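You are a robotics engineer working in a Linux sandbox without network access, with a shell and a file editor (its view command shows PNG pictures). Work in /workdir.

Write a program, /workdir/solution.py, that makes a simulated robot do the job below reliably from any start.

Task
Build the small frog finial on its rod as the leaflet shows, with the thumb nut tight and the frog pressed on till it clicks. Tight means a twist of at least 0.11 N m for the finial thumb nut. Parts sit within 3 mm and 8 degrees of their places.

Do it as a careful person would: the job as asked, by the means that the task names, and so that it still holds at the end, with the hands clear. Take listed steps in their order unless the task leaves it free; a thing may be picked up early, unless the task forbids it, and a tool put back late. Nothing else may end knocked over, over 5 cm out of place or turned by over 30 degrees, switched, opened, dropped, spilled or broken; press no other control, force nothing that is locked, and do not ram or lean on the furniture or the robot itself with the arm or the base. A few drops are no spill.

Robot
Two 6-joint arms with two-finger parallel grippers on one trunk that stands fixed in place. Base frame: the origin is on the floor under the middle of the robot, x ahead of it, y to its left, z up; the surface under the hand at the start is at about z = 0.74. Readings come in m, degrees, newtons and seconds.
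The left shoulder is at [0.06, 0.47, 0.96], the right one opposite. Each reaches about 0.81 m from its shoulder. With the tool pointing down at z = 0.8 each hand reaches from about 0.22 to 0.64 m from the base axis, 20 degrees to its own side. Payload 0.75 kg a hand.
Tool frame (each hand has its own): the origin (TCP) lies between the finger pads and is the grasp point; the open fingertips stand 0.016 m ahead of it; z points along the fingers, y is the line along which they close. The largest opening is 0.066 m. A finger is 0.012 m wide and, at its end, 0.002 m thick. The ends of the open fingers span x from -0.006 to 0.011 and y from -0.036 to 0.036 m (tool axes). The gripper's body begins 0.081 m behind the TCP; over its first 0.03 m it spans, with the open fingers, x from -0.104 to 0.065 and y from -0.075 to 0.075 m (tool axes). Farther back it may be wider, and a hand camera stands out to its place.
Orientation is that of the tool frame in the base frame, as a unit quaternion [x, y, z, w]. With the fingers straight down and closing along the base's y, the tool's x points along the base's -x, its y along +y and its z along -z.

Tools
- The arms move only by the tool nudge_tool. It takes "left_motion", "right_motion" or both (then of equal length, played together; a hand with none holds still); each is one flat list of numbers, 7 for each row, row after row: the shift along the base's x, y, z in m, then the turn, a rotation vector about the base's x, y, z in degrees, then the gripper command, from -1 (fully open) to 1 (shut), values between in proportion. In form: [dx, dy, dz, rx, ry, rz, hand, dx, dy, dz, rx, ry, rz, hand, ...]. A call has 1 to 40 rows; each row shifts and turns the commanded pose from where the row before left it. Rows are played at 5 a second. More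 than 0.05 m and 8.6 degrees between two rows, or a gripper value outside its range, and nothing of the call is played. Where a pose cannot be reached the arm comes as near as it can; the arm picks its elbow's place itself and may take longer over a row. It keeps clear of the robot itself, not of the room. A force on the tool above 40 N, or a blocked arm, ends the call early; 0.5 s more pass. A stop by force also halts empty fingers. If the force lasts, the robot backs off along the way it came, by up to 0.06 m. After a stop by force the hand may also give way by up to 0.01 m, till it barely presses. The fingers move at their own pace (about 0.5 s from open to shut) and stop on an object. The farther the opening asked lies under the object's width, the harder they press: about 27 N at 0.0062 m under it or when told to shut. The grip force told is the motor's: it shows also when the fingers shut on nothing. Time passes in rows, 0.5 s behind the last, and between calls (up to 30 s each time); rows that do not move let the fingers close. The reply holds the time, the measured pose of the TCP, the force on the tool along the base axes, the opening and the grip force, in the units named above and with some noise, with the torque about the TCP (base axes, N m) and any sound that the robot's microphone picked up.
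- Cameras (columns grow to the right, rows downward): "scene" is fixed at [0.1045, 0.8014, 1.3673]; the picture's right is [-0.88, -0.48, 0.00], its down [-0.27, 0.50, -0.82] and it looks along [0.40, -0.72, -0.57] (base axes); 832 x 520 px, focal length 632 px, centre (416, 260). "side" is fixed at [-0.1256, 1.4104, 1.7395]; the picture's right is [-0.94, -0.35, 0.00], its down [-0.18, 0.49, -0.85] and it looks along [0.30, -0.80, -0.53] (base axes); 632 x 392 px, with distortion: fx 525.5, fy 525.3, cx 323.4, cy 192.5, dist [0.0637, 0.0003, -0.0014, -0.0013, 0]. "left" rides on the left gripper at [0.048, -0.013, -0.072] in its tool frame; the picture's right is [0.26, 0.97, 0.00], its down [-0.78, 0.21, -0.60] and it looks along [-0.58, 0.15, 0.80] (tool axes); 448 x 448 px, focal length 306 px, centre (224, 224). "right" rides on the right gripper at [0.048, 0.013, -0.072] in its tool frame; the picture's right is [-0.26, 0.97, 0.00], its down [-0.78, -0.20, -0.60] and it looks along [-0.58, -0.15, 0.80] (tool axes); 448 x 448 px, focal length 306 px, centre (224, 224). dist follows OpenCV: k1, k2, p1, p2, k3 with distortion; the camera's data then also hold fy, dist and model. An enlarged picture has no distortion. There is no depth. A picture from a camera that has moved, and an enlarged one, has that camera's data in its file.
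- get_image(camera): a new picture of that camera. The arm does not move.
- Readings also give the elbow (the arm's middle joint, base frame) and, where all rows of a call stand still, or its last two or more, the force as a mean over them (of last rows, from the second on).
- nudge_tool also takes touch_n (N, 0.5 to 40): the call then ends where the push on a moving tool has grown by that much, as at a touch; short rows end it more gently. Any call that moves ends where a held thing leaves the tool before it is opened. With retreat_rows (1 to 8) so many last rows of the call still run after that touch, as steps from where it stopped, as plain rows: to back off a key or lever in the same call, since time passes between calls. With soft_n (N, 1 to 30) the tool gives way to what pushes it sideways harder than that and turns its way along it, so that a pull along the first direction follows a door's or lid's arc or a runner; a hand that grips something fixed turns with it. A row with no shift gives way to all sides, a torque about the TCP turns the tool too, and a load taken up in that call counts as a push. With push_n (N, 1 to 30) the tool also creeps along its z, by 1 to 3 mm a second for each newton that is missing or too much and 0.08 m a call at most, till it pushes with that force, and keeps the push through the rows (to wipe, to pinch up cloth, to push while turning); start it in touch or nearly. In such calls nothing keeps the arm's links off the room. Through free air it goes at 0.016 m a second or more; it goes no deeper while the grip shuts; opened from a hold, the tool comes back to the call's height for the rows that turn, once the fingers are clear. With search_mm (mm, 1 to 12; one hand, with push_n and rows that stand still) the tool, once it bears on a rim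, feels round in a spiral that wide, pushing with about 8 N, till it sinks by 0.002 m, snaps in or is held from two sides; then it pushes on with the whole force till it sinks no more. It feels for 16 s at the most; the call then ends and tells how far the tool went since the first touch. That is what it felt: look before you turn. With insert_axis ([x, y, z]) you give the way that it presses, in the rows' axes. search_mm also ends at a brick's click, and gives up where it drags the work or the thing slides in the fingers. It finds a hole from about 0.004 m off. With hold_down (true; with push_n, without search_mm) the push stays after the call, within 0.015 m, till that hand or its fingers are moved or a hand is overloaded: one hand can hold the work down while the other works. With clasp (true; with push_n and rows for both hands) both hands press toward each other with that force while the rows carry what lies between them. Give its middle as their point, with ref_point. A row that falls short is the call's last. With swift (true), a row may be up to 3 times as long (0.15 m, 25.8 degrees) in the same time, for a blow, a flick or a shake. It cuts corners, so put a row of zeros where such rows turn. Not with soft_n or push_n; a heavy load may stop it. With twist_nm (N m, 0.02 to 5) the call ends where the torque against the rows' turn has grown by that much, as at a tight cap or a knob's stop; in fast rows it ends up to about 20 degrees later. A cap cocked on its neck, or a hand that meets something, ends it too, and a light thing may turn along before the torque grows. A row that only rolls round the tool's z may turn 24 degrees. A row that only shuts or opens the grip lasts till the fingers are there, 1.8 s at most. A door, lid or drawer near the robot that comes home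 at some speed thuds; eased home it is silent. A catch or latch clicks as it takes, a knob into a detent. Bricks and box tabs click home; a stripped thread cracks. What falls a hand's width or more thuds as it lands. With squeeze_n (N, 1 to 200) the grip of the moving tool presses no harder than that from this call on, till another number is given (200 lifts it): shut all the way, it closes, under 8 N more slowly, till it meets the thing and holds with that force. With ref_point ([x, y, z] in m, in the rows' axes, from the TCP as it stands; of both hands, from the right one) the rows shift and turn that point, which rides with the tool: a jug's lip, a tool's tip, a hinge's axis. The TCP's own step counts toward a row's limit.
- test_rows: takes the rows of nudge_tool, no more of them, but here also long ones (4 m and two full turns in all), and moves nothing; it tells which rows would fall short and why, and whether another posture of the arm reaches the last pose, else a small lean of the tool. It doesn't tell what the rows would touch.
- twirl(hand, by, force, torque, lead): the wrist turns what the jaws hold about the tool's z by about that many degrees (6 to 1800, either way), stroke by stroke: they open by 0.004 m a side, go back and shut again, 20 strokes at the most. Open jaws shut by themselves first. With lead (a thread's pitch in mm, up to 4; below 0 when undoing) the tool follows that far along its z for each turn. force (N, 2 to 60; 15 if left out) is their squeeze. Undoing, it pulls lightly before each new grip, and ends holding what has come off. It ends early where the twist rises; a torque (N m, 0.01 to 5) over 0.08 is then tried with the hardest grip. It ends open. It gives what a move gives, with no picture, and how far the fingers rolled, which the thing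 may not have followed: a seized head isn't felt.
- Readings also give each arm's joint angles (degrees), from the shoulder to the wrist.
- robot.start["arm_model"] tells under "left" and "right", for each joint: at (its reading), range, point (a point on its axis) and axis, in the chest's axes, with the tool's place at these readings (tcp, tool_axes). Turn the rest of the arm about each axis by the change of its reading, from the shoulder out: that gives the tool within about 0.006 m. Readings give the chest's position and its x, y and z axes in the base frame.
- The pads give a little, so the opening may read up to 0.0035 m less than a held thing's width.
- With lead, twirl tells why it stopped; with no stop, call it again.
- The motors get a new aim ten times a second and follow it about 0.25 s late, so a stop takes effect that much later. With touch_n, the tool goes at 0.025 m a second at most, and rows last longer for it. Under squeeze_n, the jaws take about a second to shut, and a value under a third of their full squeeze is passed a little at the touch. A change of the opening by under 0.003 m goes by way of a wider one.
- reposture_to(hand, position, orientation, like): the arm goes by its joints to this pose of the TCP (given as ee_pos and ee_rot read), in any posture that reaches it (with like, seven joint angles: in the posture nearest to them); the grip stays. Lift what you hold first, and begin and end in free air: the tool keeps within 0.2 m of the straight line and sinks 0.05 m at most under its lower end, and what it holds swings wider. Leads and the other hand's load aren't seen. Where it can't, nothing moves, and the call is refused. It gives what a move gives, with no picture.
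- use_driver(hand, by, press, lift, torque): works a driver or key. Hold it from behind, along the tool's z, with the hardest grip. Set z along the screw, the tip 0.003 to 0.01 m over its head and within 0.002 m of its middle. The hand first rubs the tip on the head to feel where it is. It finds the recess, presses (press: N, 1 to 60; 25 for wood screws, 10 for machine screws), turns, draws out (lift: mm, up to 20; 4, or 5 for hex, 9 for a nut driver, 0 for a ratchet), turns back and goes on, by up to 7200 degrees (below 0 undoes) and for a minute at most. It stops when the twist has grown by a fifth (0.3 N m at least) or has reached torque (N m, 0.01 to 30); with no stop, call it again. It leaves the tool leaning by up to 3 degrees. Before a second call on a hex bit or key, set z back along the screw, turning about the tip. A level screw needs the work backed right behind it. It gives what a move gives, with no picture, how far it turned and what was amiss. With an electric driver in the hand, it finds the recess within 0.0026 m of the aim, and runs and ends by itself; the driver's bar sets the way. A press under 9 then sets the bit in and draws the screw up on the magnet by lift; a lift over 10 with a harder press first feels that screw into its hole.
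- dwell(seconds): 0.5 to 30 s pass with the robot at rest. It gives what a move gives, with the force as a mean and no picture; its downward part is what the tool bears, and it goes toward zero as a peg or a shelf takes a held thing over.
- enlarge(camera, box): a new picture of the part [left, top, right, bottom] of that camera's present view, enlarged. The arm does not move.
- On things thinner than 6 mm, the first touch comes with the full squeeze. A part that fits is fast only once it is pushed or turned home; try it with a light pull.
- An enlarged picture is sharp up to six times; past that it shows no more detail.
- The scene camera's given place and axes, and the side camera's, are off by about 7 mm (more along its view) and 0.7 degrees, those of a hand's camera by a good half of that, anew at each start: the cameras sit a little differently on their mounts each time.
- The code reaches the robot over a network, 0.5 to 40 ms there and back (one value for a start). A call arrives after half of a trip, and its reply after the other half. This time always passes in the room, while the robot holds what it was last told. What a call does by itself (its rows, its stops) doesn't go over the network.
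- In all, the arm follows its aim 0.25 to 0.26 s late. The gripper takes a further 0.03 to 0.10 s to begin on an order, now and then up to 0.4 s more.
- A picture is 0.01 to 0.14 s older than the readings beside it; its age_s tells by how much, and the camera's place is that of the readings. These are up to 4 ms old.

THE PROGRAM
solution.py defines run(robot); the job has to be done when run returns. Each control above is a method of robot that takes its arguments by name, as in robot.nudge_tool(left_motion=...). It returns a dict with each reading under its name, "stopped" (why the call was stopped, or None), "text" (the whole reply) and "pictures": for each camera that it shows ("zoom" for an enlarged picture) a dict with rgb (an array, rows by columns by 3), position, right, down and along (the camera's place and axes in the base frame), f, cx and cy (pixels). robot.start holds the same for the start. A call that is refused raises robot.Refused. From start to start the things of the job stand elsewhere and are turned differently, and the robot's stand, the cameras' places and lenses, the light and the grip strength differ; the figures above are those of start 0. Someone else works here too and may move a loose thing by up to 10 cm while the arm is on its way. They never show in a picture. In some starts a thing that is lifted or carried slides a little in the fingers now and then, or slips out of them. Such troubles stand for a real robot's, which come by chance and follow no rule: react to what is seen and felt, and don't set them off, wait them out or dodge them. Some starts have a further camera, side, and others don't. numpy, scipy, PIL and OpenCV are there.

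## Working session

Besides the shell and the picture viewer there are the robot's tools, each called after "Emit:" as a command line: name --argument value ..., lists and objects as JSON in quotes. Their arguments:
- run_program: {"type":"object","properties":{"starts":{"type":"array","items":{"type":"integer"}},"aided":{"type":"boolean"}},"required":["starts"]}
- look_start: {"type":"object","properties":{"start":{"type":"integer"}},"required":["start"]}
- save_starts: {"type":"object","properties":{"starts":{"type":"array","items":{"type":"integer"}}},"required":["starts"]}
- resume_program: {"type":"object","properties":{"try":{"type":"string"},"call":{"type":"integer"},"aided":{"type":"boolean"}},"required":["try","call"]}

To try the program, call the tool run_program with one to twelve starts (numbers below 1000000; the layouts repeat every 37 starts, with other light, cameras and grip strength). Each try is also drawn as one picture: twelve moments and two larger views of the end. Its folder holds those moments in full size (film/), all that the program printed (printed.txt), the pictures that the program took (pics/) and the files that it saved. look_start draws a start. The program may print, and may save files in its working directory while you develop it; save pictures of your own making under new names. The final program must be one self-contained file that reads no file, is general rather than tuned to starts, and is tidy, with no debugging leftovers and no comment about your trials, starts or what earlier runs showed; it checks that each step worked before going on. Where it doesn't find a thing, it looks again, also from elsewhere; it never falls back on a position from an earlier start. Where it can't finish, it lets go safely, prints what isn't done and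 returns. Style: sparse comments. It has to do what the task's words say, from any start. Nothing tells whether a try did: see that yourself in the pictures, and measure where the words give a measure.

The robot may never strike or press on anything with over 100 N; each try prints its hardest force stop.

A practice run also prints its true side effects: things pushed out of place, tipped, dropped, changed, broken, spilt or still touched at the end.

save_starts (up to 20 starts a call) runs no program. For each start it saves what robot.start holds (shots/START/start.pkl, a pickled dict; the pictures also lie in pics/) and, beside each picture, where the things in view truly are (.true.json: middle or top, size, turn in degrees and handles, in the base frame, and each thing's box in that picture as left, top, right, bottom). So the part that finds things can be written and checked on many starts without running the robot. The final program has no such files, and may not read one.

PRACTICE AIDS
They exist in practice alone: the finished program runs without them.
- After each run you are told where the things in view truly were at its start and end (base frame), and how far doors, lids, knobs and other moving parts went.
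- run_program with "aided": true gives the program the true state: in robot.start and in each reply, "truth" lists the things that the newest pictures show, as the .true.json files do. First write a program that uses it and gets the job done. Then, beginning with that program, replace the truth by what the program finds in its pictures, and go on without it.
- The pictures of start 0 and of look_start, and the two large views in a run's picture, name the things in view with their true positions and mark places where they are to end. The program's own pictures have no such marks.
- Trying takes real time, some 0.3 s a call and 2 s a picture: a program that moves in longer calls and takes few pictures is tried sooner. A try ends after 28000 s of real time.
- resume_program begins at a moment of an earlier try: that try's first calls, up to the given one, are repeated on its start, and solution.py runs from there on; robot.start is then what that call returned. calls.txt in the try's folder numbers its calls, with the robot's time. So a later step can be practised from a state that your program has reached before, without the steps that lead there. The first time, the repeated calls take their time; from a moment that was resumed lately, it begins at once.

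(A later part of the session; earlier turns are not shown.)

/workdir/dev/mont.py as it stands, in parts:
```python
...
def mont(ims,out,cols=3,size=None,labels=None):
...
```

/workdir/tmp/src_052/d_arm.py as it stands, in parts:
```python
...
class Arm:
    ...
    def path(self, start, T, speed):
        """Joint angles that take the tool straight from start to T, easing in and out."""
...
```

```bash
cd /workdir && grep -n -A14 "def countersunk" solution.py; grep -n "REVERSIBLE =" solution.py; ls runs/052_start29/pics/*.png | xargs -n1 basename | tr '\n' ' ' | cut -c1-200; echo; for s in 27 29 36; do ls runs/052_start$s/pics/*.png | wc -l; ls runs/052_start$s/pics/*zoom*.png 2>/dev/null; done; cat dev/mont.py
```

```text
1018:def countersunk(view, mouth):
1019-    """Whether this enlarged view shows a countersink round the bore's mouth, as the parts have on their undersides."""
1020-    centres = mouth + np.mgrid[-20:21, -20:21, :1].reshape(3, -1).T[:, None] * 0.0001
1021-    soft = cv2.GaussianBlur(view.logs, (0, 0), 1.5)
1022-    inner, outer, beyond = (sample(soft, view.project(centres + ring(r, 0))) for r in (0.00545, 0.00585, 0.00625))
1023-    step, rest = norm(inner - outer, axis=2), norm(outer - beyond, axis=2)
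1024-    return np.mean((step - rest) / (step + rest + 0.02), 1).max() > 0.53
1025-
1026-
1027-ORDER = [PLINTH, SPOOL, BEAD, CUP, BALL, COLLAR, NUT, PAD, FROG]
1028-SEAT = dict(zip(ORDER, BOARD_Z + 0.02 + np.cumsum([0] + [part.height for part in ORDER[:-1]])))
1029-ROD_TOP = BOARD_Z + FOOT.height
1030-LEAD = 0.00125 / (2 * np.pi)
1031-TIGHT = 0.22  # twice the twist asked, since the reading holds the joints' friction too
1032-GRIP_LEVEL = {SPOOL: 0.027, CUP: 0.011, BALL: 0.025, FROG: 0.0106}
651:REVERSIBLE = (SPOOL, BEAD, BALL, NUT)
000_left.png 000_right.png 000_scene.png 000_side.png 004_left.png 006_left.png 009_left.png 011_left.png 014_left.png 016_left.png 020_right.png 023_right.png 026_right.png 028_right.png 031_right.pn

114
146
runs/052_start29/pics/241_zoom.png
runs/052_start29/pics/311_zoom.png
169
runs/052_start36/pics/340_zoom.png
import sys, numpy as np
from PIL import Image, ImageDraw
def mont(ims,out,cols=3,size=None,labels=None):
    ims=[Image.open(i).convert('RGB') if isinstance(i,str) else Image.fromarray(np.ascontiguousarray(i)) for i in ims]
    if size: ims=[i.resize((size,int(i.height*size/i.width)),Image.LANCZOS) for i in ims]
    w=max(i.width for i in ims);h=max(i.height for i in ims);rows=-(-len(ims)//cols)
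    M=Image.new('RGB',(w*cols,h*rows))
    for k,i in enumerate(ims):
        if labels: ImageDraw.Draw(i).text((3,3),str(labels[k]),fill=(255,255,0))
        M.paste(i,(k%cols*w,k//cols*h))
    M.save(out)
if __name__=='__main__': mont(sys.argv[4:],sys.argv[1],int(sys.argv[2]),int(sys.argv[3]) or None,[a.split('/')[-1][:-4] for a in sys.argv[4:]])
```

```bash
cd /workdir && python3 - <<'E'
import sys,glob
sys.path.insert(0,'dev')
from mont import mont
fs=[]
for s,a,b in ((29,225,400),(36,325,420)):
    g=[f for f in sorted(glob.glob(f'runs/052_start{s}/pics/*.png')) if a<=int(f.split('/')[-1][:3])<=b]
    print(s,len(g)); fs+=g
mont(fs,'tmp/a.png',10,190,[f.split('start')[1].replace('/pics/',' ')[:-4] for f in fs])
E
```

```text
29 45
36 23
```

View /workdir/tmp/a.png

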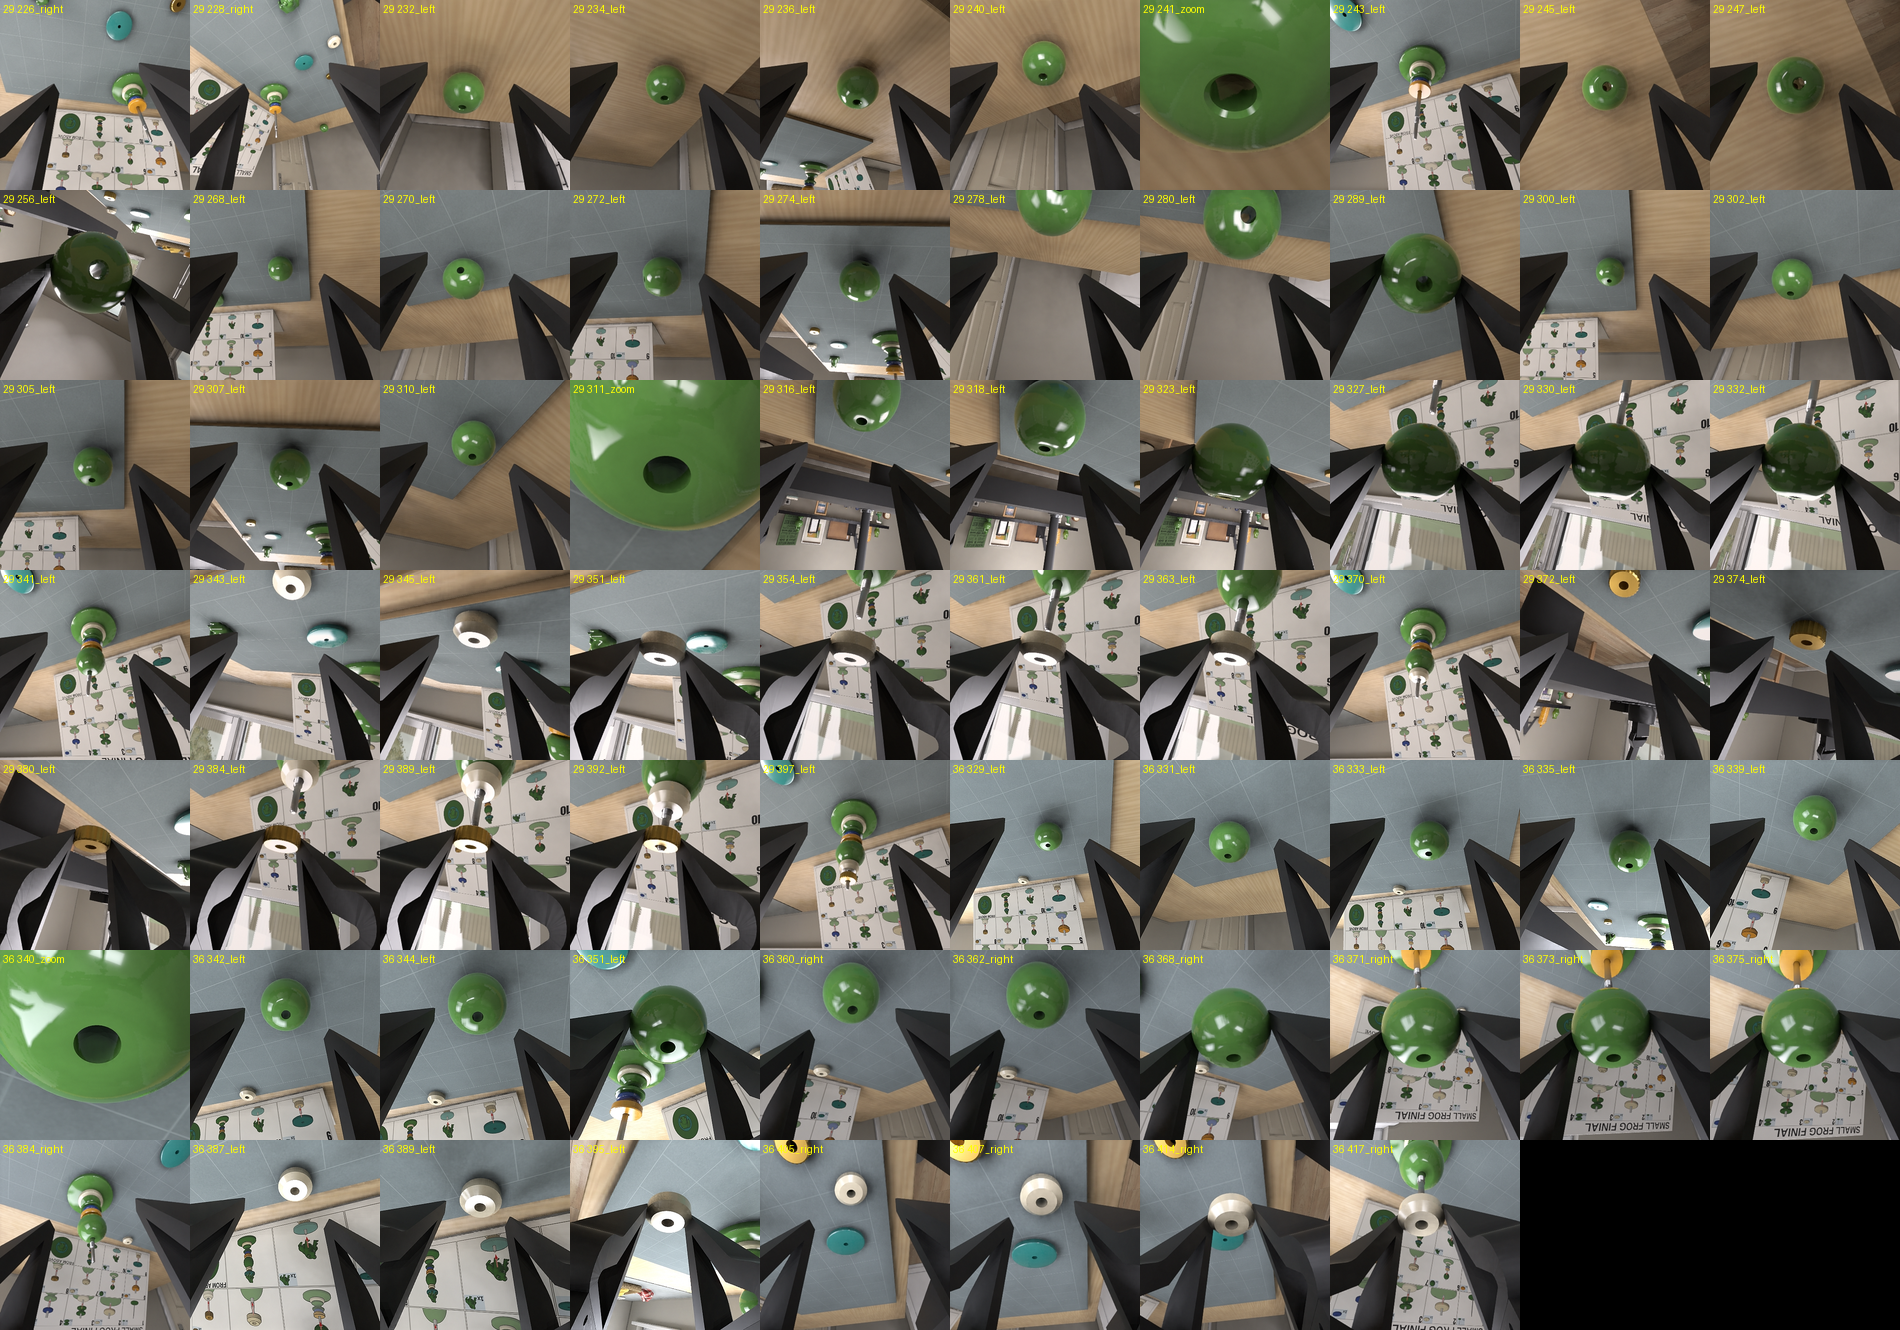

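```bash
cd /workdir && cmp solution.py runs/052_start36/solution.py && echo "same as run"; python3 - <<'E'
import ast,re
s=open('solution.py').read(); t=ast.parse(s)
names=[n.name for n in ast.walk(t) if isinstance(n,(ast.FunctionDef,ast.ClassDef))]
names+=[x.id for n in t.body if isinstance(n,ast.Assign) for tt in n.targets for x in ast.walk(tt) if isinstance(x,ast.Name)]
print('unused:',[n for n in names if len(re.findall(r'\b'+n+r'\b',s))<2 and not n.startswith('__')])
print('imports:',[l for l in s.splitlines() if l.startswith(('import','from'))])
E
```

```text
same as run
unused: []
imports: ['import itertools', 'import cv2', 'import numpy as np', 'from numpy.linalg import inv, norm', 'from scipy.optimize import least_squares, minimize', 'from scipy.spatial.transform import Rotation']
```

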